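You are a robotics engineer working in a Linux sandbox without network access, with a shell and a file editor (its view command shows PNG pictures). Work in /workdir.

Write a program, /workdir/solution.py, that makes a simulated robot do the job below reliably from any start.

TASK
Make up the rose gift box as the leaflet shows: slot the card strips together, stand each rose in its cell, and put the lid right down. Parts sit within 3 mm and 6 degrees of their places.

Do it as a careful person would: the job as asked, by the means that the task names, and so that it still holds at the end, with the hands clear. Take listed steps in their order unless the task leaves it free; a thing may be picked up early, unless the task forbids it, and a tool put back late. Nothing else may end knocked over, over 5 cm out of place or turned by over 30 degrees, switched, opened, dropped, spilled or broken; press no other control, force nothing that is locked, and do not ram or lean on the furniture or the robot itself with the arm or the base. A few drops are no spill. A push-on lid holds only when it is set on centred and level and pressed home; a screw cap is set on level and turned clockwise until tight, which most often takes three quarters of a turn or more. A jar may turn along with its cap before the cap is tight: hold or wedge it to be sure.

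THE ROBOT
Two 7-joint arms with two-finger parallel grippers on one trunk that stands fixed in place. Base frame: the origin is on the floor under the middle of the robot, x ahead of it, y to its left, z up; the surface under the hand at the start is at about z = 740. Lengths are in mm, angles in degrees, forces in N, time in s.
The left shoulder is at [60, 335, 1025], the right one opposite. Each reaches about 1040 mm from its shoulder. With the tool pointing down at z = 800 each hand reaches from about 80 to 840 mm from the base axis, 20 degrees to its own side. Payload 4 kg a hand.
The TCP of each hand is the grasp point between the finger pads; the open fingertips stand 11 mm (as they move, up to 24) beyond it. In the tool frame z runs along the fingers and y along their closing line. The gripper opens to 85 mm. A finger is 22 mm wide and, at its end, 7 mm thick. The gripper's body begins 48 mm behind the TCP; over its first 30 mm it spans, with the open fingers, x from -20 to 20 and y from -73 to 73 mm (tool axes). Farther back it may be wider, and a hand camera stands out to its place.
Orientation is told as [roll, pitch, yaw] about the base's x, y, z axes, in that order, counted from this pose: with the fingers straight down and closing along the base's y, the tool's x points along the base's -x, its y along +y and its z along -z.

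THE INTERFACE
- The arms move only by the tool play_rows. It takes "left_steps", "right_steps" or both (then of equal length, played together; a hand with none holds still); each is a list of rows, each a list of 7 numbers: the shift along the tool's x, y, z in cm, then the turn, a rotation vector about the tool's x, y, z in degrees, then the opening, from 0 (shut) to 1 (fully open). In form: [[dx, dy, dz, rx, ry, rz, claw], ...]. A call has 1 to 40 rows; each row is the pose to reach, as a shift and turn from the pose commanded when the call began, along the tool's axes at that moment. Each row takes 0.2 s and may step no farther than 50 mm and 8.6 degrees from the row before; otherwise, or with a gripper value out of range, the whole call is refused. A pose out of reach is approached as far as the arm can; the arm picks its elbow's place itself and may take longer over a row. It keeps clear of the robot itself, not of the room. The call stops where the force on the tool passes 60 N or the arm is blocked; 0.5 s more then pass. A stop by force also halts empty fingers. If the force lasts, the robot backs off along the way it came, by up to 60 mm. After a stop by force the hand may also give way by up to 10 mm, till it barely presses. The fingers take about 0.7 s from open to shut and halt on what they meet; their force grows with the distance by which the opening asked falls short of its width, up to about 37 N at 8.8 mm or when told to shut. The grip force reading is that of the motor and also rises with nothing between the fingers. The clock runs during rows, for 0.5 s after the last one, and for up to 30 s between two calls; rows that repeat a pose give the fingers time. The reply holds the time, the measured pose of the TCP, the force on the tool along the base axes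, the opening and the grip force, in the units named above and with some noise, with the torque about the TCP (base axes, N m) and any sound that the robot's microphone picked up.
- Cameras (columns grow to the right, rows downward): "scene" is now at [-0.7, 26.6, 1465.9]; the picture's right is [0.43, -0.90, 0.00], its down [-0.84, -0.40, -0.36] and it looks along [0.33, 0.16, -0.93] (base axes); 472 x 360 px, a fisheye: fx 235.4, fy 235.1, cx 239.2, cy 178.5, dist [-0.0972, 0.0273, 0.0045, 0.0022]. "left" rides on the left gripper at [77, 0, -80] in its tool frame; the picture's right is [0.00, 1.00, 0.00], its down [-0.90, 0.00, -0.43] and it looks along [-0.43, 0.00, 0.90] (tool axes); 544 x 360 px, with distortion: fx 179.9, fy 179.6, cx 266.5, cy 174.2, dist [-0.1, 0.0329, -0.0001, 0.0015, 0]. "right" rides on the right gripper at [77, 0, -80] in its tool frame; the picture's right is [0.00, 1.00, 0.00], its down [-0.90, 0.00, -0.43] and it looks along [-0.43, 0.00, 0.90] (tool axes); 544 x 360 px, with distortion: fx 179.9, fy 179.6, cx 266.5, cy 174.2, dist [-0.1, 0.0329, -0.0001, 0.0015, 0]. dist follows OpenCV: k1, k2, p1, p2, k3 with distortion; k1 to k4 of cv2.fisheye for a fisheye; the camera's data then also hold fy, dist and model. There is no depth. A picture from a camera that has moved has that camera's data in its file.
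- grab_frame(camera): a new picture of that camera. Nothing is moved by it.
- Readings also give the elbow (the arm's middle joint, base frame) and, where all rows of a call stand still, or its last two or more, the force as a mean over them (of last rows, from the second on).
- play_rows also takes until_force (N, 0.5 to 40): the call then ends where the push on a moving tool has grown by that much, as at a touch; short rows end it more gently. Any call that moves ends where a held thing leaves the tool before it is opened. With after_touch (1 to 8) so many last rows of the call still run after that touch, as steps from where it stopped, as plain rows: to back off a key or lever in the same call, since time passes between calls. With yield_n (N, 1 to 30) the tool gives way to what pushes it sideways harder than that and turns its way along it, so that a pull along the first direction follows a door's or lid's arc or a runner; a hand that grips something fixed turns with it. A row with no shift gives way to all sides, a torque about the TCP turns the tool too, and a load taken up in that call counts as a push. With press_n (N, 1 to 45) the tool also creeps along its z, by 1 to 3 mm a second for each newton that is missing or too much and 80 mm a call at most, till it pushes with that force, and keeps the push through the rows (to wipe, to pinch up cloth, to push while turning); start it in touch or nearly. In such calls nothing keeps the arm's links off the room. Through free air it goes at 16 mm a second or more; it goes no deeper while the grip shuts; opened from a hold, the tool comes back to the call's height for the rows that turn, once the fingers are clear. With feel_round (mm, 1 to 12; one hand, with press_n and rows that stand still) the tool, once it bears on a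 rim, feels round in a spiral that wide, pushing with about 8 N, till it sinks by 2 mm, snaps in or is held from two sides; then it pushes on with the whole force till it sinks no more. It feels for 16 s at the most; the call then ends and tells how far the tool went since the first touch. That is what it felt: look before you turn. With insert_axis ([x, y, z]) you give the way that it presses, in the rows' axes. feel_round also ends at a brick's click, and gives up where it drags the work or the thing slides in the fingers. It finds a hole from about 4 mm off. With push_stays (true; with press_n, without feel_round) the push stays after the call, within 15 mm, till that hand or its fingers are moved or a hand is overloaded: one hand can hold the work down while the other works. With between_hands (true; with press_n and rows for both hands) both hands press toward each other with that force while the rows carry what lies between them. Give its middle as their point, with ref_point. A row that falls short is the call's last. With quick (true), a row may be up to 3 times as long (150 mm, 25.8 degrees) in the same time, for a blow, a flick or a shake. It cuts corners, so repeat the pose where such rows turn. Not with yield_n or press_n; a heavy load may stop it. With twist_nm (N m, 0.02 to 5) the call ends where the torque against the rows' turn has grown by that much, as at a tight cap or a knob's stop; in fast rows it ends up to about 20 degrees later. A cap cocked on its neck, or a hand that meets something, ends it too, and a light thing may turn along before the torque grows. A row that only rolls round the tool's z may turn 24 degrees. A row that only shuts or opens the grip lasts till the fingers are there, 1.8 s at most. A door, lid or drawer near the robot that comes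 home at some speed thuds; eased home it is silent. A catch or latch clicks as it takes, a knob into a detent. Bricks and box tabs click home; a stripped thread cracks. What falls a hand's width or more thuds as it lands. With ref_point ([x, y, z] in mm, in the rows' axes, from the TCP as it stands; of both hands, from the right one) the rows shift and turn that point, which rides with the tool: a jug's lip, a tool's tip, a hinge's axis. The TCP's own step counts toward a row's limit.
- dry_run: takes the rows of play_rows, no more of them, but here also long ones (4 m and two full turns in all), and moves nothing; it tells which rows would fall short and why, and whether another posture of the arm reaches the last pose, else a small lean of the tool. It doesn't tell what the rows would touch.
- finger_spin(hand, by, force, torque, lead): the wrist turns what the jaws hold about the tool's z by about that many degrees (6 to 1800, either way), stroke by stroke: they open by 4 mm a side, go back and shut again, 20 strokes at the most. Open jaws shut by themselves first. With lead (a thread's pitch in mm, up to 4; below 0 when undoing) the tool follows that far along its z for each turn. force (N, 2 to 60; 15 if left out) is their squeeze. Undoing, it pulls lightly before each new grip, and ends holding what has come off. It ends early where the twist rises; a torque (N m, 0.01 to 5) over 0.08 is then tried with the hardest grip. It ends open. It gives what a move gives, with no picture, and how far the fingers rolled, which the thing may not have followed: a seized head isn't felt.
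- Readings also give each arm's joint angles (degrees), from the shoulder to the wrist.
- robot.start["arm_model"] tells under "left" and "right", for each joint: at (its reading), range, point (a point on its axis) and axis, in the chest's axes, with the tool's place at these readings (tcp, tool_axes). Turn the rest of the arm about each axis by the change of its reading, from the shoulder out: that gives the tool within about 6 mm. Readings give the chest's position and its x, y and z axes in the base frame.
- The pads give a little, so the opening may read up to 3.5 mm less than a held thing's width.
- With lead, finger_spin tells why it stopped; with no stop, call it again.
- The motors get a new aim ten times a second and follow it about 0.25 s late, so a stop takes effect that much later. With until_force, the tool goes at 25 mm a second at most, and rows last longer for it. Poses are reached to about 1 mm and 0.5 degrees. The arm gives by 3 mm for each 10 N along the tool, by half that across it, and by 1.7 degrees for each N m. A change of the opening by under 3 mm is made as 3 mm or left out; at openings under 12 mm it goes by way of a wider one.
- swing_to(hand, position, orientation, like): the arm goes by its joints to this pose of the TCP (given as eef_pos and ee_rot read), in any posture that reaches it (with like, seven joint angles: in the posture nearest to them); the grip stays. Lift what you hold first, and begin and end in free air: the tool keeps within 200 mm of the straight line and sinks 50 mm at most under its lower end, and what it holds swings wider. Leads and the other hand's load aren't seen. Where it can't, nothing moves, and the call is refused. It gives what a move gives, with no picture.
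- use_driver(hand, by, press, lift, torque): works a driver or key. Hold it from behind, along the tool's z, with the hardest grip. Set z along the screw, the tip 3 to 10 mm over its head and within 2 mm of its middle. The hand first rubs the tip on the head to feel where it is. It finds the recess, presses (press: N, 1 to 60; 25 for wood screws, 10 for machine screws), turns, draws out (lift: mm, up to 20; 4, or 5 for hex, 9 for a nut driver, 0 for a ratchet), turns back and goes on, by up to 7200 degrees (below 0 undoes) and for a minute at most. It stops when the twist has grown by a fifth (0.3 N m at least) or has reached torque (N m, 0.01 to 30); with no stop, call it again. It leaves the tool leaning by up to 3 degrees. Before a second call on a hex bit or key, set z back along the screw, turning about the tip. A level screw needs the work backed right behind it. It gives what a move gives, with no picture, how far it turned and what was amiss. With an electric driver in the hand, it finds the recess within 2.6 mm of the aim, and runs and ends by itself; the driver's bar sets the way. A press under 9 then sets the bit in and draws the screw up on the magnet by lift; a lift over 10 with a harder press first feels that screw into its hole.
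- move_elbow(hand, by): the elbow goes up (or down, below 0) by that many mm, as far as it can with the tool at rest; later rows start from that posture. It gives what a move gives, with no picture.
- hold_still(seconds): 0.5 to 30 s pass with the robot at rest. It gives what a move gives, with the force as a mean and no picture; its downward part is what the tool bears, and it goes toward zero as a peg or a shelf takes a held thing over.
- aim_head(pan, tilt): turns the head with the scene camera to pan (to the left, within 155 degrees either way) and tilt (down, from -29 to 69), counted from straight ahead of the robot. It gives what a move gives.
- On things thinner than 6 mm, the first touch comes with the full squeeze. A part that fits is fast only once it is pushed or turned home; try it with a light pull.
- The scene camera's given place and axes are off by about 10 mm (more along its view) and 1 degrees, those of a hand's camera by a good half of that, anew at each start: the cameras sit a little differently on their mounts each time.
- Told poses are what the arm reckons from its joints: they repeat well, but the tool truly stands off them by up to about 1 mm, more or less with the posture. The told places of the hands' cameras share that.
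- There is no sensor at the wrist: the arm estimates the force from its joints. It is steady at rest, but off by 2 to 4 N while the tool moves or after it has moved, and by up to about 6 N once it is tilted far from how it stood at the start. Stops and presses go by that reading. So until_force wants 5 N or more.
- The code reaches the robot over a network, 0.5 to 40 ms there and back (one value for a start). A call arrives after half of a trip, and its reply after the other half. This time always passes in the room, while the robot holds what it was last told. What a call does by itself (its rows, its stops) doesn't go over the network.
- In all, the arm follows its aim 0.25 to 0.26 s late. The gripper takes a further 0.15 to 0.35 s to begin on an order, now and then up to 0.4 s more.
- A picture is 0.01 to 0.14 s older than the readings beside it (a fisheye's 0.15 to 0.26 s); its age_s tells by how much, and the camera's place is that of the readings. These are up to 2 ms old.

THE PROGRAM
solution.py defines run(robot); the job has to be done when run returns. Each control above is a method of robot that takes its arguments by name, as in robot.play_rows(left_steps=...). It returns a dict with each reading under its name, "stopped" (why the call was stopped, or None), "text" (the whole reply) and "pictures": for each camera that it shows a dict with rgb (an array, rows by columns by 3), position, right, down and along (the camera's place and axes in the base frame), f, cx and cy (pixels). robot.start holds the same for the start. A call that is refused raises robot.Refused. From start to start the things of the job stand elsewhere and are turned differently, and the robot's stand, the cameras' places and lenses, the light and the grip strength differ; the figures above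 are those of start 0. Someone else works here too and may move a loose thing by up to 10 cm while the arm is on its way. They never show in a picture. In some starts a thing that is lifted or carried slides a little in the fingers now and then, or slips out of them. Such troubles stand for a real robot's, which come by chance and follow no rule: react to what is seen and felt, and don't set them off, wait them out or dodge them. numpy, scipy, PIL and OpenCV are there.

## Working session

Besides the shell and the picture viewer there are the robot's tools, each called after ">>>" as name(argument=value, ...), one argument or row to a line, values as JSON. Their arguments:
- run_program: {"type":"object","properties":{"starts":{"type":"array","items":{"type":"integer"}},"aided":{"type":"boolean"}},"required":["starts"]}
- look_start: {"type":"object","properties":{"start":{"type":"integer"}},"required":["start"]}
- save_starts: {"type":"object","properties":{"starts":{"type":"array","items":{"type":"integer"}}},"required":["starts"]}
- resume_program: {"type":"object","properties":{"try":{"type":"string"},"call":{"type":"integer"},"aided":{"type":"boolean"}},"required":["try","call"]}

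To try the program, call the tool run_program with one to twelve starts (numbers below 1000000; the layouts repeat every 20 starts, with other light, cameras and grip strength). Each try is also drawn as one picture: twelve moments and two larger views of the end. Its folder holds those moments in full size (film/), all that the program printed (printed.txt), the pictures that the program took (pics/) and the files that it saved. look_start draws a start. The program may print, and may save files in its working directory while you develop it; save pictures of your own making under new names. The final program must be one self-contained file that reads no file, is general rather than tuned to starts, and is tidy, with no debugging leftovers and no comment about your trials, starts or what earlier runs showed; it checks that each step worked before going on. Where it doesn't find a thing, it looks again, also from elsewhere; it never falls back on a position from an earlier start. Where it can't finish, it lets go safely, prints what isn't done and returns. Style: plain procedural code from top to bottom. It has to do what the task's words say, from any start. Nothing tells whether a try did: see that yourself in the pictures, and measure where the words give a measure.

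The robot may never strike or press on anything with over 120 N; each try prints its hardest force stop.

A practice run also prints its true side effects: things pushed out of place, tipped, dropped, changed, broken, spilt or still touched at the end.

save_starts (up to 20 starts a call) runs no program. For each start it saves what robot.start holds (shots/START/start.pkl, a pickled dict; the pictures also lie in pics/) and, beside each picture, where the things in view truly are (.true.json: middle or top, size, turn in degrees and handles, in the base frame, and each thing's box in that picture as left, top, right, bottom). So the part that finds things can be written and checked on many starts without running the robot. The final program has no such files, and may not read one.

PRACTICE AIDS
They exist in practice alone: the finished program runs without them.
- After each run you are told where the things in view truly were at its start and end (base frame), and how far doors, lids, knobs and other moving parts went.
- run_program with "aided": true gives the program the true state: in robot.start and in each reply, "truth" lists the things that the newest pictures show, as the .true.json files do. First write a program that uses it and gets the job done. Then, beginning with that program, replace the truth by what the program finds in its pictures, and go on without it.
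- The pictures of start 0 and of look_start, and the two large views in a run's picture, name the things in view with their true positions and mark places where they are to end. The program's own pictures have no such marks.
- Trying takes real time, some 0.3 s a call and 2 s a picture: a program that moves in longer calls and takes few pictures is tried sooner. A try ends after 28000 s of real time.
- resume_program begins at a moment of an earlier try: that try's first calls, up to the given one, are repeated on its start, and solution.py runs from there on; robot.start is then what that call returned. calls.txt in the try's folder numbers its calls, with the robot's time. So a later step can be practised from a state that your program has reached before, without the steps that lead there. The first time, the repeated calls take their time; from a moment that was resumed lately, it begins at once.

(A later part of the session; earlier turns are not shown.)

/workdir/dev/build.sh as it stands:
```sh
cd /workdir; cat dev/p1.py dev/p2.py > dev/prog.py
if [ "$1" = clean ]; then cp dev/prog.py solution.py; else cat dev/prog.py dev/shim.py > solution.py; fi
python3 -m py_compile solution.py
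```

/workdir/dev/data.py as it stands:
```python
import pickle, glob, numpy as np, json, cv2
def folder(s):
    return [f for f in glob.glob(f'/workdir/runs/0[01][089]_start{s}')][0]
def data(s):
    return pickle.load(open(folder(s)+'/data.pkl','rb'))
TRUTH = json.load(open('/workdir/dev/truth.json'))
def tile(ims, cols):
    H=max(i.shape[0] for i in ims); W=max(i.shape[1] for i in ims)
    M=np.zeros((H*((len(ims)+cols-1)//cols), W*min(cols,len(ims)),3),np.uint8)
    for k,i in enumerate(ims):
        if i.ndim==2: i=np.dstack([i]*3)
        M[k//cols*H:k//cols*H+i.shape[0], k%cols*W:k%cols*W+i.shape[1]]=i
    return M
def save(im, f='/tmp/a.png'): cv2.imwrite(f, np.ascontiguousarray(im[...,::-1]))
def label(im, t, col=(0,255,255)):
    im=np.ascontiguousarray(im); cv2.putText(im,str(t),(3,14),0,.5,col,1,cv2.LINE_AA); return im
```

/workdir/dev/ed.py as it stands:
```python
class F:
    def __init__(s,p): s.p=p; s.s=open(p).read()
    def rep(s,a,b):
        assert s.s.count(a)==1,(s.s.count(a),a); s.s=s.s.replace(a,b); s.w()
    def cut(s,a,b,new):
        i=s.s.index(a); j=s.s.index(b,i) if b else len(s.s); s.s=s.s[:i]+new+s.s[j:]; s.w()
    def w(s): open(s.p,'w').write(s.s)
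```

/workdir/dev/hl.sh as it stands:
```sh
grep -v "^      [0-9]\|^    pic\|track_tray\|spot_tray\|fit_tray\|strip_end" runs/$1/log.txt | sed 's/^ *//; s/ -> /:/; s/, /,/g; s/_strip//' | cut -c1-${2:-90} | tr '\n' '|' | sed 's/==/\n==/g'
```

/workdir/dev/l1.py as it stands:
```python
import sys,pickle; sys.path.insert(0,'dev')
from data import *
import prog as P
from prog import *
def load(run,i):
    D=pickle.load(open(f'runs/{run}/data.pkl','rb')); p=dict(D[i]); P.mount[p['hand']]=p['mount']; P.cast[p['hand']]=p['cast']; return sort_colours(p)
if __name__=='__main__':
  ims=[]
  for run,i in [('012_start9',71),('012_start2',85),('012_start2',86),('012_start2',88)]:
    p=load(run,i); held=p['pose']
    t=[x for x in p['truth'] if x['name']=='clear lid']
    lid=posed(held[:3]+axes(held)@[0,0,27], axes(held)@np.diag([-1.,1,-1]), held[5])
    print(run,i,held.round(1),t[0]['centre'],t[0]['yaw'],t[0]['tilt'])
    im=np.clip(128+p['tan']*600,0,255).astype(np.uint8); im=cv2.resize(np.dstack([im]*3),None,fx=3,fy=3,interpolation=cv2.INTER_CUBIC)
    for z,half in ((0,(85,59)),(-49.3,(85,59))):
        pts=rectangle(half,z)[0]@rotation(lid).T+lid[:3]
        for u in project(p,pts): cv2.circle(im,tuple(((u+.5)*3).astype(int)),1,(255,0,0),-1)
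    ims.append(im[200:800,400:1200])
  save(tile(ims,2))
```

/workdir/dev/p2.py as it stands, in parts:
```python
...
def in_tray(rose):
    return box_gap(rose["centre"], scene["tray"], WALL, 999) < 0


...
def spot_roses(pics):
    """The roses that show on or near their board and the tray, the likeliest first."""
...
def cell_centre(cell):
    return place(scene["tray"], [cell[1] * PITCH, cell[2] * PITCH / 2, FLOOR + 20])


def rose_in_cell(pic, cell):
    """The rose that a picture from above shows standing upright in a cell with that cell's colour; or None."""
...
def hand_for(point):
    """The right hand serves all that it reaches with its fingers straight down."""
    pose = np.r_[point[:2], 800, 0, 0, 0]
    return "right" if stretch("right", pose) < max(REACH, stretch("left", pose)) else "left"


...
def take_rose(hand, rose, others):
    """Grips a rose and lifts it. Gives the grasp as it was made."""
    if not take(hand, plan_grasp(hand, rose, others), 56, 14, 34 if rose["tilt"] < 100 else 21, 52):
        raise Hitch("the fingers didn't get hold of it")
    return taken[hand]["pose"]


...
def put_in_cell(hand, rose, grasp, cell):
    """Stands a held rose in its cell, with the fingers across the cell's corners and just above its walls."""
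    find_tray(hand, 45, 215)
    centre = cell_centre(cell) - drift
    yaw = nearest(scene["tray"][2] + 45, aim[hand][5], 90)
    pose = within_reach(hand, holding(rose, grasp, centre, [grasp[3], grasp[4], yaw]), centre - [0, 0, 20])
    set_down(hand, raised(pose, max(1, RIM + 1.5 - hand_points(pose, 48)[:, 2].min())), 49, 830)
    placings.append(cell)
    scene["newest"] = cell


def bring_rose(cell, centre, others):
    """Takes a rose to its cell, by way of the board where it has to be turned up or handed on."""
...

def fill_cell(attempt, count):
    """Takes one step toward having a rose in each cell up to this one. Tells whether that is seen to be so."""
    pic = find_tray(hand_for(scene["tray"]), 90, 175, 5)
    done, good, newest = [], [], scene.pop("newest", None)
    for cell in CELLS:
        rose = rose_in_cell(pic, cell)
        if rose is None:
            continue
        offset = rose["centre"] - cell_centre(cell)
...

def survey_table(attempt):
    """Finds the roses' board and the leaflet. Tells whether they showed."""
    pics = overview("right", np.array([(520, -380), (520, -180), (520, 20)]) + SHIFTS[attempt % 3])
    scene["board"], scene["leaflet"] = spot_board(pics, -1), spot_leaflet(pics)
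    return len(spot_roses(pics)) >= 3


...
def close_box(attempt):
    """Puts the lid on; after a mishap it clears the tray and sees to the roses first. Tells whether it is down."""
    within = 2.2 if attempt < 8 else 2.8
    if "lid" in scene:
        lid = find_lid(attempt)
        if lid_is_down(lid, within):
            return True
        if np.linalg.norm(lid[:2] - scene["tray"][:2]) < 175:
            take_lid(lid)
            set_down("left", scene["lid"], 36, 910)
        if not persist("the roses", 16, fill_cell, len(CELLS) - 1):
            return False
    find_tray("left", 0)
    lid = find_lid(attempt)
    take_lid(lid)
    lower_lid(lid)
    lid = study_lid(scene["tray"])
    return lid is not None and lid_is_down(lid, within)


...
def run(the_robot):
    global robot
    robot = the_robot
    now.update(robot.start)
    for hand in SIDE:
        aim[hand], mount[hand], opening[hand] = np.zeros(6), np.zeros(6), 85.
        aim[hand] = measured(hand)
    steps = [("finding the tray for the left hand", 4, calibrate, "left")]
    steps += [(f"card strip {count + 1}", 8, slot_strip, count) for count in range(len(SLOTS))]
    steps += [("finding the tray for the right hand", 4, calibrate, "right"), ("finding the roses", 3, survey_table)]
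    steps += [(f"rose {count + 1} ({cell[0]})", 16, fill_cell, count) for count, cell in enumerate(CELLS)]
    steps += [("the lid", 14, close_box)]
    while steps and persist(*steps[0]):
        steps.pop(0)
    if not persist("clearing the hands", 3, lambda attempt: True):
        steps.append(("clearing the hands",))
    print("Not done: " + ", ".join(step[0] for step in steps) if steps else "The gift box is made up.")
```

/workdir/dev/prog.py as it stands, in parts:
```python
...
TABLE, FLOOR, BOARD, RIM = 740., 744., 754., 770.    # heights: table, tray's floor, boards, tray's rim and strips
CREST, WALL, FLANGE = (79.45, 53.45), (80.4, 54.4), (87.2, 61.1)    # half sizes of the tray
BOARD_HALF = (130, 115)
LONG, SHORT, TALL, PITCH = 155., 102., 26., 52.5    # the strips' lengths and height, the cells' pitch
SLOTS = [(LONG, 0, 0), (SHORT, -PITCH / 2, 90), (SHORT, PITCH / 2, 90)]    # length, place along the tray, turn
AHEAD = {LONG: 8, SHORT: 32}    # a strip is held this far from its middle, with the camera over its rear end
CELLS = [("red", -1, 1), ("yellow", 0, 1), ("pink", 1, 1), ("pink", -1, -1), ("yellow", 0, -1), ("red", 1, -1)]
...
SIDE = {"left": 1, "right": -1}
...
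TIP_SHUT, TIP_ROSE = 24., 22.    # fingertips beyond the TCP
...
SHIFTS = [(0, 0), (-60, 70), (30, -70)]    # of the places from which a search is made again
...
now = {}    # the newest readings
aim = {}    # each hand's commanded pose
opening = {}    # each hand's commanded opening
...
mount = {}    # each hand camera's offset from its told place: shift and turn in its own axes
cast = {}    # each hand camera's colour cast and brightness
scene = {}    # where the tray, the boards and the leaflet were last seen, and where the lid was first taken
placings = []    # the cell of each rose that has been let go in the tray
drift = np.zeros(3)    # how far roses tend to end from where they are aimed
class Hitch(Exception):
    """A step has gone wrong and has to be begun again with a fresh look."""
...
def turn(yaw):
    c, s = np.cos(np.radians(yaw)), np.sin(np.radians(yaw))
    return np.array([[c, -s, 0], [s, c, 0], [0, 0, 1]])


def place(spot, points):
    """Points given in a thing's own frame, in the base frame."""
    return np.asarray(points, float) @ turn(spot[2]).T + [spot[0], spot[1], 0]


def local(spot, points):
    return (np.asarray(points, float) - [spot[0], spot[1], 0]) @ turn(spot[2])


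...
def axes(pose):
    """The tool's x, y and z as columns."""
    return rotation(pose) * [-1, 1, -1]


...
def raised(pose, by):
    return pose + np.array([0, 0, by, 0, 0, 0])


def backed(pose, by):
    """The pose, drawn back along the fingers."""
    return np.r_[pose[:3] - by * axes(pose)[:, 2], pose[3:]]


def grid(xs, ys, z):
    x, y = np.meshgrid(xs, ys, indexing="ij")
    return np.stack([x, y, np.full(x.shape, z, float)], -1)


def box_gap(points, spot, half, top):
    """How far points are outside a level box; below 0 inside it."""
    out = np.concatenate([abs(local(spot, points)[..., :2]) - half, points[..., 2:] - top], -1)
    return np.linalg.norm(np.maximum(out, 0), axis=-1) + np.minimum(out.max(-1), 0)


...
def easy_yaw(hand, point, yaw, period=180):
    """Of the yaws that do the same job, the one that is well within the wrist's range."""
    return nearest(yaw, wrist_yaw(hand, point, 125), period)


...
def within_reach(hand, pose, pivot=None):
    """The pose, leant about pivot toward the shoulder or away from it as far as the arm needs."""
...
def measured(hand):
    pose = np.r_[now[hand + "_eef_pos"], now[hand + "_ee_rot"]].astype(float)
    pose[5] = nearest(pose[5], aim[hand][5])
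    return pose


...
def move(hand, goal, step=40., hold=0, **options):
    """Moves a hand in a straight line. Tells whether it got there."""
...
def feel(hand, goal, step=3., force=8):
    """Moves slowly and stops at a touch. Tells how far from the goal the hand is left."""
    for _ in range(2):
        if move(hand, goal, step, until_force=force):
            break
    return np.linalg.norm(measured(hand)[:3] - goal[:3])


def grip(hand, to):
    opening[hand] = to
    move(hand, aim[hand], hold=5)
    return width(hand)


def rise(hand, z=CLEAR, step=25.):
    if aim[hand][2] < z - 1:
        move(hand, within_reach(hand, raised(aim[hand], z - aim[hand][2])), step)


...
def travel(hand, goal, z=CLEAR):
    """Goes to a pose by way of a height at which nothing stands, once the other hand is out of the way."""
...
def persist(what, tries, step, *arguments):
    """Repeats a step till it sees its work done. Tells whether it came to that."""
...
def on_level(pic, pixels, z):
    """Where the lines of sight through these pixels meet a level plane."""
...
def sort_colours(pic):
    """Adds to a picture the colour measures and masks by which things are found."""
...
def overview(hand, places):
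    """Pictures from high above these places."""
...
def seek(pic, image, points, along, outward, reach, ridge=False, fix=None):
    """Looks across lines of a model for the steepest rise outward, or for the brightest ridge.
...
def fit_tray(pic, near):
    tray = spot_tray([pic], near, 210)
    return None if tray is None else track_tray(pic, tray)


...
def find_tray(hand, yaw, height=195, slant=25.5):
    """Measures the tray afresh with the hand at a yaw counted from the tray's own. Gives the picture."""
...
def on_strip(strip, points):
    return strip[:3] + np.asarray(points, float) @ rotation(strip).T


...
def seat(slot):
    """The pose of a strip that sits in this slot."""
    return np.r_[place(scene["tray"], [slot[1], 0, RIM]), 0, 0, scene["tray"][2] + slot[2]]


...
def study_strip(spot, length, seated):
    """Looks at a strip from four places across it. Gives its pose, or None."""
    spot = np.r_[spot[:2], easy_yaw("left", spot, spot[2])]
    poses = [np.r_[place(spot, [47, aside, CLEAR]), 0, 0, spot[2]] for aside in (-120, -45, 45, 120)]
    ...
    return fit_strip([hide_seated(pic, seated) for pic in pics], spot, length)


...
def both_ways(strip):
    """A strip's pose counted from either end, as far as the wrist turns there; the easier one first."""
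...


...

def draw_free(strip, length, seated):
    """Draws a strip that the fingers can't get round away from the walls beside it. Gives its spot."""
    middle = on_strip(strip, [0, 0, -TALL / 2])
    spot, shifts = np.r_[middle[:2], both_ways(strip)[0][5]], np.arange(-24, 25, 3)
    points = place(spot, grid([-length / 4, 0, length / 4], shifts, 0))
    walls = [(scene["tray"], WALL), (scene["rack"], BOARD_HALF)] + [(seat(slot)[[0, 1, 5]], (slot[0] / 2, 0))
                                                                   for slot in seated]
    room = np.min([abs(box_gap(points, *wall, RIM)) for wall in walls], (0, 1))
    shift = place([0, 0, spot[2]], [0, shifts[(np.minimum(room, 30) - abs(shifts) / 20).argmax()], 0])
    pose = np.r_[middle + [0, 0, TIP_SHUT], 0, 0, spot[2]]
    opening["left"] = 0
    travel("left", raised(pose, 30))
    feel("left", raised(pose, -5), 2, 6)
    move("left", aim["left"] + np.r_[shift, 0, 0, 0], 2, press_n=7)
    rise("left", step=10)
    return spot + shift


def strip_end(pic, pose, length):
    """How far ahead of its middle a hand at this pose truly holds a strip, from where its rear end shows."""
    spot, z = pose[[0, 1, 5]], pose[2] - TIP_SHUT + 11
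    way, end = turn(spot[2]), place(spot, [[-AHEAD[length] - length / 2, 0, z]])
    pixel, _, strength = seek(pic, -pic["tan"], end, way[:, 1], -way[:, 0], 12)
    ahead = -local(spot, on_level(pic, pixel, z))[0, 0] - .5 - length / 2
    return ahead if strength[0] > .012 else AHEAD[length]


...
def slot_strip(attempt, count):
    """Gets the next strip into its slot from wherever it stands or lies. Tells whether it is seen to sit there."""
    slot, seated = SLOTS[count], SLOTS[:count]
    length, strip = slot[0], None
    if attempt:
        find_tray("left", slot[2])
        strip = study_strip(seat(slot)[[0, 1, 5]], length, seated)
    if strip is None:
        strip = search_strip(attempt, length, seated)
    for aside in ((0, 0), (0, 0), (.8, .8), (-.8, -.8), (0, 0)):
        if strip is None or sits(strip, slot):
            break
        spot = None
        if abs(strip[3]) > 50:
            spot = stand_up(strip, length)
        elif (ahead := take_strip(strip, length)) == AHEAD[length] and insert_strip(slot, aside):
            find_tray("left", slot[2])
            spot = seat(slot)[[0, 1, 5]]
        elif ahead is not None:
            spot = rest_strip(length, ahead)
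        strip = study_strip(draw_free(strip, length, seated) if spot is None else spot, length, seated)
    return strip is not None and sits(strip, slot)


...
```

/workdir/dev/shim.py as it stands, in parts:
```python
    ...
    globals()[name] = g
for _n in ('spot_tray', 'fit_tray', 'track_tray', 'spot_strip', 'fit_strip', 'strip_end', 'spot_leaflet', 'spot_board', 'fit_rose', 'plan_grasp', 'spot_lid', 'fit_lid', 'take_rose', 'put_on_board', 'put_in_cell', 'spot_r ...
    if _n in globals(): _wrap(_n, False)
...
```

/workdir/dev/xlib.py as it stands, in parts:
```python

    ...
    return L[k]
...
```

```bash
cd /workdir && cat > /tmp/e.py <<'E'
import sys; sys.path.insert(0,'dev')
from ed import F
f=F('dev/p2.py')
f.rep("find_tray(hand, 45, 215)","find_tray(hand, 45, 165, 12)")
f.cut('def fill_cell(attempt, count):','def survey_table','''def strip_turn(pic, slot):
    """By how much a picture from above shows a seated strip turned, going by the bright line of its top edge."""
    spot = seat(slot)[[0, 1, 5]]
    line = grid(np.r_[-48:-8:2, 10:50:2], [0], RIM)[:, 0]
    along, across = (np.tile(way, (len(line), 1)) for way in turn(spot[2]).T[:2])
    pixel, _, strength = seek(pic, pic["light"], place(spot, line), along, across, 8, ridge=True)
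    x, y, _ = local(spot, on_level(pic, pixel, RIM)).T
    turns = np.arange(-10, 10.1, .25)
    misses = y - np.tan(np.radians(turns))[:, None, None] * x - np.arange(-2, 2.1, .25)[:, None]
    return turns[(np.exp(-2 * misses ** 2) @ strength).max(1).argmax()]


def square_strip(slot, standing):
    """Takes one step toward squaring a turned strip: takes out a rose that is in the way, or pinches the strip."""
    beside = [cell for cell in standing if abs(cell[1] * PITCH - slot[1]) < PITCH]
    row = min((-1, 1), key=[cell[2] for cell in beside].count)
    point = place(scene["tray"], [slot[1], row * AHEAD[SHORT], RIM - 9 + TIP_SHUT])
    hand = hand_for(point)
    for cell in beside:
        if cell[2] == row:
            others = [rose for rose in spot_roses(survey(0)) if not in_tray(rose)]
            return bring_rose(cell, standing[cell]["centre"], others + [standing[c] for c in standing if c != cell])
    pose = within_reach(hand, np.r_[point, 0, 0, easy_yaw(hand, point, seat(slot)[5])], point - [0, 0, TIP_SHUT])
    opening[hand] = 22
    travel(hand, within_reach(hand, raised(pose, 40)))
    if feel(hand, pose) < 3:
        grip(hand, 0)
        grip(hand, 14)
    rise(hand, 830, 8)


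def survey(attempt):
    """Pictures of the roses' board and its surroundings; on later attempts from more and other places."""
    x, y = scene["board"][:2] + SHIFTS[attempt // 2 % 3]
    places = [(x, y - 130), (x, y + 130)] + [scene["tray"][:2] + [-40, aside] for aside in (-60, 100) if attempt]
    return overview("right", places)


def mend_tray(pic, standing):
    """Sees to a strip that is turned or a rose that stands off its cell's middle. Tells whether there was one."""
    for slot in SLOTS[1:]:
        if abs(strip_turn(pic, slot)) > 3.5:
            square_strip(slot, standing)
            return True
    for cell, rose in standing.items():
        if np.linalg.norm(rose["centre"] - cell_centre(cell)) > (2 if placings.count(cell) < 3 else 2.8):
            hand = hand_for(cell_centre(cell))
            put_in_cell(hand, rose, take_rose(hand, rose, apart(spot_roses([pic]), [rose])), cell)
            return True
    return False


def apart(roses, known):
    """Those roses that are none of the known ones."""
    return [rose for rose in roses if all(np.linalg.norm(rose["centre"] - other["centre"]) > 20 for other in known)]


def fill_cell(attempt, count):
    """Takes one step toward having a rose in each cell up to this one. Tells whether that is seen to be so."""
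    pic = find_tray(hand_for(scene["tray"]), 90, 175, 5)
    standing = {cell: rose for cell in CELLS if (rose := rose_in_cell(pic, cell))}
    newest, placed = scene.pop("newest", None), list(standing.values())
    if newest in standing:
        drift[:] += np.clip(standing[newest]["centre"] - cell_centre(newest), -2, 2) / 2
    empty = [cell for cell in CELLS[:count + 1] if cell not in standing]
    if not any(in_tray(rose) for rose in apart(spot_roses([pic]), placed)):
        if mend_tray(pic, standing):
            return False
        if not empty:
            return True
    roses = apart(spot_roses([pic] + survey(attempt)), placed)
    wanted = [rose for rose in roses if in_tray(rose)]
    wanted = wanted or [rose for rose in roses if empty and rose["colour"] == empty[0][0]]
    if not wanted:
        raise Hitch("it isn't to be seen")
    wanted.sort(key=lambda rose: rose["green"] / 1000 - rose["score"])
    rose = wanted[attempt // 3 % len(wanted)]
    cell = next(cell for cell in empty + CELLS if cell[0] == rose["colour"])
    bring_rose(cell, rose["centre"], placed + apart(roses, [rose]))
    return False


''')
f.rep(', 16, fill_cell, count)',', 20, fill_cell, count)')
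f.rep('"the roses", 16, fill_cell','"the roses", 20, fill_cell')
E
python3 /tmp/e.py; sed -i "s/'rose_in_cell', 'lid_is_down')/'rose_in_cell', 'lid_is_down', 'square_strip', 'strip_turn')/" dev/shim.py; sh dev/build.sh
cat > dev/g2.py <<'E'
import sys,re,glob; sys.path.insert(0,'dev')
from l1 import *
from multiprocessing import Pool
np.set_printoptions(suppress=True,precision=2,linewidth=200)
def one(d):
    D=pickle.load(open(d+'/data.pkl','rb')); E=[]
    for i in [int(re.search(r'pic (\d+) call',l)[1]) for l in open(d+'/log.txt').read().split('== fill_cell')[1:] if 'pic ' in l]:
        p=dict(D[i]); P.mount[p['hand']]=p['mount']; P.cast[p['hand']]=p['cast']; sort_colours(p); P.scene.update(p['scene'])
        tr=fit_tray(p,p['scene']['tray']); tt=[t for t in p['truth'] if t['name']=='gift tray']
        if tr is None or not tt: continue
        P.scene['tray']=tr
        for s in SLOTS[1:]:
            t=min([t for t in p['truth'] if t['name']=='short card strip'],key=lambda t:np.linalg.norm(t['centre']-seat(s)[:3]))
            E.append((d[5:],i,(t['yaw']-tt[0]['yaw'])%180-90,strip_turn(p,s)))
    return E
E=[e for o in Pool(8).map(one,[d for a in sys.argv[1:] for d in sorted(glob.glob('runs/%s_start*'%a))]) for e in o]
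A=np.array([e[2:] for e in E]); 
for v in np.unique(A[:,0]): e=A[A[:,0]==v,1]; print(v,len(e),e.mean().round(2),e.min(),e.max())
print([e for e in E if abs(e[2]-e[3])>2][:12])
E
python3 dev/g2.py 019 02[0-3]
```

```text
-6.0 10 -6.5 -6.5 -6.5
-3.0 9 -3.33 -3.5 -3.25
-1.0 118 -0.31 -0.75 0.0
0.0 723 -0.14 -0.75 0.5
1.0 72 0.24 0.0 0.5
5.0 3 5.0 5.0 5.0
6.0 13 5.12 5.0 5.25
[]
```

```bash
cd /workdir && cat dev/xb.sh; grep -n -A4 "HITCH 307" runs/023_start7/log.txt | grep "==" ; grep "== fill_cell 0 5" runs/023_start14/log.txt; sed -n 308,316p runs/023_start7/calls.txt | cut -c1-90; grep -n "== fill_cell 0 5" -B0 runs/023_start14/log.txt >/dev/null
cat > dev/x5.py <<'E'

def _run(the_robot):
    global robot
    robot = the_robot
    now.update(robot.start)
    for hand in SIDE:
        aim[hand], mount[hand], opening[hand] = np.zeros(6), np.zeros(6), 85.
        aim[hand][5] = 90 * SIDE[hand]
        aim[hand] = measured(hand)
    steps = [("l", 4, calibrate, "left"), ("r", 4, calibrate, "right"), ("s", 1, lambda a: survey_table(a) or True)]
    steps += [(f"rose {count + 1}", 20, fill_cell, count) for count in range(FIRST, 6)] + [("lid", 14, close_box)]
    while steps and persist(*steps[0]):
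        steps.pop(0)
    print([s[0] for s in steps])
FIRST = 5
E
awk '{print}' runs/023_start14/calls.txt | sed -n '560,562p' | cut -c1-80; grep "== close_box 0" runs/023_start14/log.txt
```

```text
cd /workdir; cat dev/p1.py dev/p2.py > dev/prog.py; cat dev/prog.py dev/shim.py dev/xlib.py $1 > solution.py; python3 -m py_compile solution.py
428-== fill_cell 1 2 t 481.4 calls 310
== fill_cell 0 5 t 789.1 calls 504
== fill_cell 0 5 t 914.6 calls 578
308 473.4 s play_rows
309 474.3 s play_rows
310 477.9 s play_rows
311 481.4 s swing_to
312 485.0 s play_rows
313 485.0 s grab_frame
314 486.6 s play_rows
315 489.8 s play_rows
316 489.9 s grab_frame
560 872.3 s play_rows
561 875.2 s play_rows
562 877.8 s swing_to
== close_box 0 t 842.6 calls 537
```

```bash
cd /workdir && grep " 842.6 " runs/023_start14/calls.txt; grep -n "_run\b\|def run" dev/xlib.py | head -3; sh dev/xb.sh dev/x5.py
```

```text
541 842.6 s swing_to
```

>>> resume_program(
  try="023_start14",
  call=541,
  aided=true,
)

```text
start 14: the program ran to its end; ended at 1181 s after 209 calls; force stops 0; side effects: none; picture: runs/024_start14/film.png
truly, at the start (base frame, mm): gift tray middle [516.0, 45.0, 755.0], turned -160.0 degrees; long card strip middle [430.0, 351.0, 757.0], turned -102.0 degrees; short card strip middle [391.0, 360.0, 757.0], turned -102.0 degrees; short card strip middle [351.0, 368.0, 757.0], turned -102.0 degrees; rolled rose middle [555.0, -105.0, 760.0], turned -150.0 degrees; rolled rose middle [478.0, -166.0, 760.0], turned -58.0 degrees; rolled rose middle [510.0, -320.0, 774.0], turned 118.0 degrees; rolled rose middle [429.0, -382.0, 774.0], turned 102.0 degrees; rolled rose middle [534.0, -456.0, 774.0], turned 152.0 degrees; rolled rose middle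 [441.0, -302.0, 774.0], turned -115.0 degrees; clear lid middle [583.0, 331.0, 789.0], turned -22.0 degrees; gift rose board middle [487.0, -322.0, 747.0], turned -115.0 degrees; card strip board middle [459.0, 345.0, 747.0], turned -102.0 degrees; gift box leaflet middle [788.0, -23.0, 873.0], turned -84.0 degrees
truly, at the end (base frame, mm): gift tray middle [516.0, 47.0, 755.0], turned -160.0 degrees; long card strip middle [515.0, 46.0, 757.0], turned 20.0 degrees; short card strip middle [491.0, 37.0, 757.0], turned -70.0 degrees; short card strip middle [539.0, 56.0, 757.0], turned -70.0 degrees; rolled rose middle [457.0, 53.0, 764.0], turned -159.0 degrees; rolled rose middle [506.0, 71.0, 764.0], turned -67.0 degrees; rolled rose middle [476.0, 3.0, 764.0], turned 132.0 degrees; rolled rose middle [556.0, 89.0, 764.0], turned 125.0 degrees; rolled rose middle [524.0, 22.0, 764.0], turned 88.0 degrees; rolled rose middle [574.0, 39.0, 764.0], turned -128.0 degrees; clear lid middle [517.0, 47.0, 779.0], turned -160.0 degrees; gift box leaflet middle [788.0, -23.0, 873.0], turned -84.0 degrees; gift rose board middle [487.0, -322.0, 747.0], turned -115.0 degrees; card strip board middle [459.0, 345.0, 747.0], turned -102.0 degrees; satin petal box middle [360.0, -655.0, 755.0], turned -91.0 degrees; hair clip box middle [460.0, -655.0, 756.0], turned -90.0 degrees
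[]
```

```bash
cd /workdir && cat > /tmp/e.py <<'E'
import sys; sys.path.insert(0,'dev')
from ed import F
f=F('dev/p1.py')
f.cut('def draw_free(strip','def strip_end','''def draw_free(strip, length, seated):
    """Opens the fingers on a strip that lies by a wall: the lower one draws it off, the other holds the wall back."""
    way = both_ways(strip)[0]
    middle, spot = on_strip(way, [0, 0, -TALL / 2]), way[[0, 1, 5]]
    points = middle + grid([-length / 4, 0, length / 4], [-6, 6], 0) @ turn(way[5]).T
    walls = [(scene["tray"], WALL), (scene["rack"], BOARD_HALF)]
    walls += [(seat(slot)[[0, 1, 5]], (slot[0] / 2, 0)) for slot in seated]
    room = np.min([abs(box_gap(points, *wall, 999)) for wall in walls], (0, 1))
    angles = [8 if room[0] > room[1] else -8, np.clip(way[4], -30, 30), way[5]]
    pose = within_reach("left", backed(np.r_[middle, angles], TIP_SHUT), middle)
    opening["left"] = 0
    travel("left", within_reach("left", raised(pose, 35)))
    feel("left", raised(pose, -5), 2, 6)
    opening["left"] = 24
    move("left", aim["left"], hold=8, press_n=6)
    rise("left", step=10)


''')
f.rep('''middle, spot = on_strip(way, [0, 0, -TALL / 2]), way[[0, 1, 5]]''','''middle = on_strip(way, [0, 0, -TALL / 2])''')
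f.rep('''        strip = study_strip(draw_free(strip, length, seated) if spot is None else spot, length, seated)
''','''        if spot is None:
            draw_free(strip, length, seated)
            return False
        strip = study_strip(spot, length, seated)
''')
E
python3 /tmp/e.py; cat > dev/x6.py <<'E'

def _run(the_robot):
    global robot
    robot = the_robot
    now.update(robot.start)
    for hand in SIDE:
        aim[hand], mount[hand], opening[hand] = np.zeros(6), np.zeros(6), 85.
        aim[hand][5] = 90 * SIDE[hand]
        aim[hand] = measured(hand)
    steps = [("l", 4, calibrate, "left")] + [(f"strip {c + 1}", 8, slot_strip, c) for c in range(0, 1)]
    while steps and persist(*steps[0]):
        steps.pop(0)
    print([s[0] for s in steps])
E
sh dev/xb.sh dev/x6.py; grep " 85.3 " runs/023_start12/calls.txt; python3 -c "
import sys; sys.path.insert(0,'dev')
from prog import *
print(axes([0,0,0,8,0,0]).round(2))"; grep "fit_tray" runs/024_start14/log.txt | cut -c15- | tr '\n' ' '
```

```text
50 85.3 s swing_to
[[-1.    0.   -0.  ]
 [-0.    0.99  0.14]
 [-0.    0.14 -0.99]]
 [514.3, 45.9, 20.2]  [514.6, 46.1, 20.2]  [514.5, 45.4, 20.4]  [514.3, 45.7, 20.3]  [514.3, 45.7, 20.3]  [514.5, 45.5, 20.3]  [514.3, 45.4, 20.3]  [514.5, 45.2, 20.3]  [516.0, 47.4, 20.6] 
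```

>>> resume_program(
  try="023_start12",
  call=50,
  aided=true,
)

```text
start 12: the program ran to its end; ended at 763 s after 471 calls; force stops 1, the hardest at 60 N; side effects: none; picture: runs/025_start12/film.png
truly, at the start (base frame, mm): gift tray middle [659.0, 11.0, 755.0], turned 178.0 degrees; long card strip middle [542.0, 341.0, 757.0], turned -90.0 degrees; short card strip middle [502.0, 341.0, 757.0], turned -90.0 degrees; short card strip middle [462.0, 341.0, 757.0], turned -90.0 degrees; rolled rose middle [653.0, -121.0, 774.0], turned -22.0 degrees; rolled rose middle [539.0, -132.0, 774.0], turned -80.0 degrees; rolled rose middle [594.0, -208.0, 774.0], turned 82.0 degrees; rolled rose middle [556.0, -280.0, 774.0], turned 20.0 degrees; rolled rose middle [653.0, -381.0, 760.0], turned 161.0 degrees; rolled rose middle [520.0, -199.0, 774.0], turned -98.0 degrees; clear lid middle [720.0, 392.0, 787.0], turned -145.0 degrees; card strip board middle [572.0, 341.0, 747.0], turned -90.0 degrees; gift rose board middle [569.0, -206.0, 747.0], turned -98.0 degrees
truly, at the end (base frame, mm): gift tray middle [654.0, 12.0, 755.0], turned 176.0 degrees; long card strip middle [457.0, 426.0, 755.0], turned 5.0 degrees; short card strip middle [502.0, 341.0, 757.0], turned -90.0 degrees; short card strip middle [462.0, 340.0, 757.0], turned -90.0 degrees; rolled rose middle [653.0, -121.0, 774.0], turned -22.0 degrees; rolled rose middle [539.0, -132.0, 774.0], turned -80.0 degrees; rolled rose middle [594.0, -208.0, 774.0], turned 82.0 degrees; rolled rose middle [556.0, -280.0, 774.0], turned 20.0 degrees; rolled rose middle [653.0, -381.0, 760.0], turned 161.0 degrees; rolled rose middle [520.0, -199.0, 774.0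], turned -98.0 degrees; clear lid middle [721.0, 392.0, 787.0], turned -145.0 degrees; card strip board middle [572.0, 341.0, 747.0], turned -90.0 degrees; satin petal box middle [460.0, -605.0, 755.0], turned -91.0 degrees; gift rose board middle [569.0, -206.0, 747.0], turned -98.0 degrees; hair clip box middle [560.0, -605.0, 756.0], turned -90.0 degrees; shipping label middle [665.0, -650.0, 815.0], turned -90.0 degrees
Trouble with strip 1: it has slipped out of the hand
Trouble with strip 1: it has slipped out of the hand
Trouble with strip 1: it has slipped out of the hand
Trouble with strip 1: it has slipped out of the hand
Trouble with strip 1: it has slipped out of the hand
Trouble with strip 1: it has slipped out of the hand
['strip 1']
```

```bash
cd /workdir && sh dev/hl.sh 025_start12 64 | sed -n 3,6p | sed 's/\.0\b//g' | cut -c1-520; grep -n -m1 -B9 "HITCH" runs/025_start12/log.txt | sed 's/^[0-9]*[-:] *//; s/, /,/g; s/\.0\b//g' | cut -c1-150; grep -n "60 N\|force" runs/025_start12/log.txt | grep -v "grown" | head -3 | cut -c1-220
```

```text
== slot 0 0 t 120.8 calls 22|spot_board:[574,340,0]|spot:[644.5,42.9,165]|fit:[645.5,30.5,759.6,-89.8,-10.5,172.3]|sits:False|pinch:None|stand_up:None|draw_free:None|
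== slot 1 0 t 188.8 calls 64|fit:[645.2,27.8,758.1,-94,-12.5,173.7]|sits:False|pinch:None|stand_up:None|draw_free:None|
== slot 2 0 t 246.7 calls 100|fit:[644.1,25.2,758,-91.8,-11.5,172.4]|sits:False|pinch:[55.5,1]|stand_up:[461,425,180]|fit:[459.7,412.3,755.8,-89.4,-0,175.7]|sits:False|pinch:[0,1]|stand_up:[461,425,180]|fit:[459.4,413.3,756,-89.6,-0.2,175.8]|sits:False|pinch:[0,1]|HITCH 185 l [461,425,776,0,0,180] [462.4,425.3,780.4|
== slot 3 0 t 380.5 calls 187|fit:None|spot_board:[574,340,0]|spot:[458.5,429.6,0]|fit:[460.6,412.1,756.2,-88.8,-0.4,179.7]|sits:False|HITCH 222 l [460.7,425.2,807,0,-0.1,179.8] [460.5,424.5,788.|
177 l [460.4,426.3,782.9,0,0,175.8] e [0.2,-0.1,-0.8,0,-0.4,0.1] F [0.7,0,1.8] w 33.6 
178 l [460.4,426.3,772.9,0,0,175.8] e [-0.2,0.2,4.2,0,-0.4,0.1] F [1.5,-1.7,2.1] w 33.6 MISS J [-6,38,11,113,-12,31,29] stopped in row 7 (left hand): 
179 l [460.4,426.3,772.9,0,0,175.8] e [-0,0.2,4.1,0,0.1,0.1] F [2.3,-0.3,1.7] w 33.6 MISS J [-6,37,10,113,-12,30,30] stopped in row 3 (left hand): the
180 l [460.4,426.5,777,0,0.1,175.9] e [1.3,0,1.1,-0.1,0,0] F [2.9,-0.3,4.4] w 26  H:long car[0,1,23] y180 t90
181 l [460.4,426.5,807,0,0.1,175.9] e [1,-0.4,0.1,-0.1,0,0] F [2.2,0.3,2.1] w 26  H:long car[0,0,23] y180 t90
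pinch_strip -> [0,1]
182 l [460.4,426.5,880,0,0.1,175.9] e [0,-0.5,0.9,-0.1,-0.1,0] F [1.3,1,1.4] w 26  H:long car[1,0,23] y180 t90
183 l [461,425,880,0,0,180] e [0.7,-0.8,-0.1,-0.1,0.1,-0.1] F [2.6,0.1,0.2] w 26  H:long car[0,0,23] y180 t90
184 l [461,425,811,0,0,180] e [0.2,-0.6,0.1,-0.1,0.1,-0.1] F [2.4,-0.3,1.3] w 26  H:long car[0,0,23] y180 t90
HITCH 185 l [461,425,776,0,0,180] [462.4,425.3,780.4,-0.3,-0.1,180] w 24.8 it has slipped out of the hand
52:      42 l [651.9, 42.8, 786.1, 0.2, -10.0, 172.3] e [-0.0, 0.2, 1.8, -0.3, 0.1, 0.1] F [2.5, -0.8, 3.3] w 33.6 MISS J [25, 72, 3, 29, -5, 88, -16] stopped in row 2 (left hand): the force on the tool changed by as muc
53:      43 l [650.2, 43.0, 776.3, 0.2, -10.0, 172.3] e [2.5, -0.2, 11.7, -0.3, -0.4, 0.1] F [3.0, 0.2, 1.2] w 33.6 MISS J [25, 73, 3, 27, -5, 90, -16] stopped in row 5 (left hand): the force on the tool changed by as mu
54:      44 l [650.2, 43.0, 776.3, 0.2, -10.0, 172.3] e [2.4, -0.2, 11.9, 0.1, -0.3, 0.0] F [2.4, 0.9, 1.6] w 33.6 MISS J [25, 73, 2, 28, -6, 89, -16] stopped in row 5 (left hand): the force on the tool changed by as muc
```

```bash
cd /workdir && awk '/pinch_strip -> \[55.5/{p=1} p' runs/025_start12/log.txt | sed -n 1,15p | sed 's/^ *//; s/, /,/g; s/\.0\b//g; s/(left hand): //' | cut -c1-190; echo; awk '/pinch_strip -> \[0/{p=1} p' runs/025_start12/log.txt | sed -n 5,14p | sed 's/^ *//; s/, /,/g; s/\.0\b//g; s/(left hand): //' | cut -c1-190; grep "HITCH" runs/025_start12/log.txt | sed 's/^ *//; s/, /,/g; s/\.0\b//g' | cut -c1-90; grep -i "MISS" runs/025_start12/log.txt | grep -v "changed by" | cut -c1-260 | head -3
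```

```text
pinch_strip -> [55.5,1]
124 l [595.3,44.8,880,0,-11.5,172.4] e [-0.5,1.1,0,0.2,0.1,-0.3] F [2.1,0.7,1] w 26 
125 l [405.5,425,880,0,0,180] e [1,1.6,-1.8,0.6,0.3,0] F [1.7,-0.1,1.5] w 26 
126 l [405.5,425,811,0,0,180] e [0.8,1.3,-2.3,0.5,0.2,0] F [1,1.3,0.6] w 26 
127 l [405.5,425,776,0,0,180] e [1.6,1.3,-1.4,0.4,0.4,0] F [0.5,0.7,4] w 26 
128 l [405.5,425,776,0,0,180] e [1.6,1.3,-2.5,0.3,0.1,-0.1] F [1.7,-0.4,1.8] w 34.4 
129 l [405.5,425,811,0,0,180] e [0.9,0.6,-2,0.3,0.1,-0.1] F [2.2,-0.2,2.2] w 34.4 
130 l [405.5,425,850,0,0,180] e [1.8,1.5,-1.8,0.3,0.1,-0.1] F [2.6,0.4,0.1] w 18.4 
131 l [424,372.6,850,-55,0,180] e [0.9,1.6,-2.5,0.1,0.1,-0.1] F [3.2,1.6,1.8] w 18.4 
132 l [424,372.6,792.2,-55,0,180] e [1.4,0.6,-1.5,0.2,0.1,-0.2] F [2.3,1.8,1.7] w 18.4 
133 l [424,405.3,769.3,-55,0,180] e [1.5,1.2,-2.1,0.1,0.1,-0.1] F [2.5,1,0.3] w 18.4 
134 l [424,405.3,769.3,-55,0,180] e [0.5,3,2.7,-0.8,0.5,0.2] F [1.7,1.7,12.1] w 4  H:long car[36,-1,22] y177 t66
135 l [424,405.3,769.3,-55,0,180] e [-0.2,4.4,4.4,-1.4,0.8,0.4] F [2.6,0.9,0.5] w 18 MISS J [56,66,44,115,18,37,-42] 
136 l [424,372.6,792.2,-55,0,180] e [1.2,-3.5,-5.2,1.7,-0.7,-0.5] F [2.8,1,2.2] w 18 MISS J [57,61,41,112,17,43,-40] 
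stand_up -> [461,425,180]

156 l [461,425,776,0,0,180] e [0.3,0.3,1.7,0,0,-0.2] F [1.6,-0.3,7.3] w 26  H:long car[0,0,23] y180 t89
157 l [461,425,776,0,0,180] e [0.2,0.4,1.7,0,0,-0.2] F [2.9,-0.1,2.2] w 34 
158 l [461,425,811,0,0,180] e [0,-0.1,0.2,-0.1,0.1,-0.2] F [0.8,0.7,0.7] w 34.4 
159 l [461,425,850,0,0,180] e [-0.5,-0.3,-0.2,-0.1,0.1,-0.2] F [0.1,0,2.3] w 18.4 
160 l [424,372.6,850,-55,0,180] e [-0.5,-0.1,0.1,-0.1,0.2,0] F [3.8,1.4,1.1] w 18.4 
161 l [424,372.6,792.2,-55,0,180] e [0.5,-0.1,-0,-0.1,0.1,0] F [3.1,1.9,0.2] w 18.4 
162 l [424,405.3,769.3,-55,0,180] e [0.1,0.1,-0.2,0,0.1,0] F [2.7,1.8,1.4] w 18.4 
163 l [424,405.3,769.3,-55,0,180] e [-0.7,1.4,3,-0.8,0.3,0.3] F [2.7,1.7,8.5] w 4.4  H:long car[38,-2,24] y177 t69
164 l [424,405.3,769.3,-55,0,180] e [-1,3.5,5,-1.4,0.6,0.5] F [3.3,1.7,1] w 18 MISS J [55,66,43,115,19,37,-42] 
165 l [424,372.6,792.2,-55,0,180] e [0.9,-2.9,-4.1,1.4,-0.2,-0.5] F [2.4,0.5,1.2] w 18 MISS J [57,61,41,113,18,42,-41] 
HITCH 185 l [461,425,776,0,0,180] [462.4,425.3,780.4,-0.3,-0.1,180] w 24.8 it has slipped 
HITCH 222 l [460.7,425.2,807,0,-0.1,179.8] [460.5,424.5,788.8,0,-0.1,179.8] w 19.2 it has 
HITCH 262 l [461,425,811,0,0,180] [461.4,425.3,818.6,0.1,-0.1,180] w 24 it has slipped out
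HITCH 390 l [461,427,811,0,0,180] [461.2,426.5,811.9,-0.3,0.1,179.8] w 24.8 it has slipped
HITCH 431 l [461,427,776,0,0,180] [461.5,427.2,780.3,0,0.2,180.1] w 18.4 it has slipped ou
HITCH 471 l [461,425,811,0,0,180] [461.7,425.1,820.4,0,-0.3,180] w 19.2 it has slipped out
      41 l [651.9, 42.8, 786.1, 0.2, -10.0, 172.3] e [1.7, -0.1, 6.5, 0.1, 0.6, 0.1] F [1.3, 0.6, 7.8] w 34.0 MISS J [25, 72, 3, 30, -5, 88, -16] 
      89 l [596.7, 46.2, 787.5, 0.0, -12.5, 173.7] e [1.6, 1.5, 5.4, -0.3, 0.2, 0.2] F [2.1, 0.0, 1.8] w 33.6 MISS J [27, 64, 5, 48, -8, 80, -16] 
      90 l [606.3, 45.2, 831.5, 0.0, -12.5, 173.7] e [-1.1, -1.2, -5.4, 0.2, -0.3, -0.4] F [3.0, -0.3, 0.6] w 33.6 MISS J [27, 64, 5, 42, -8, 87, -16] 
```

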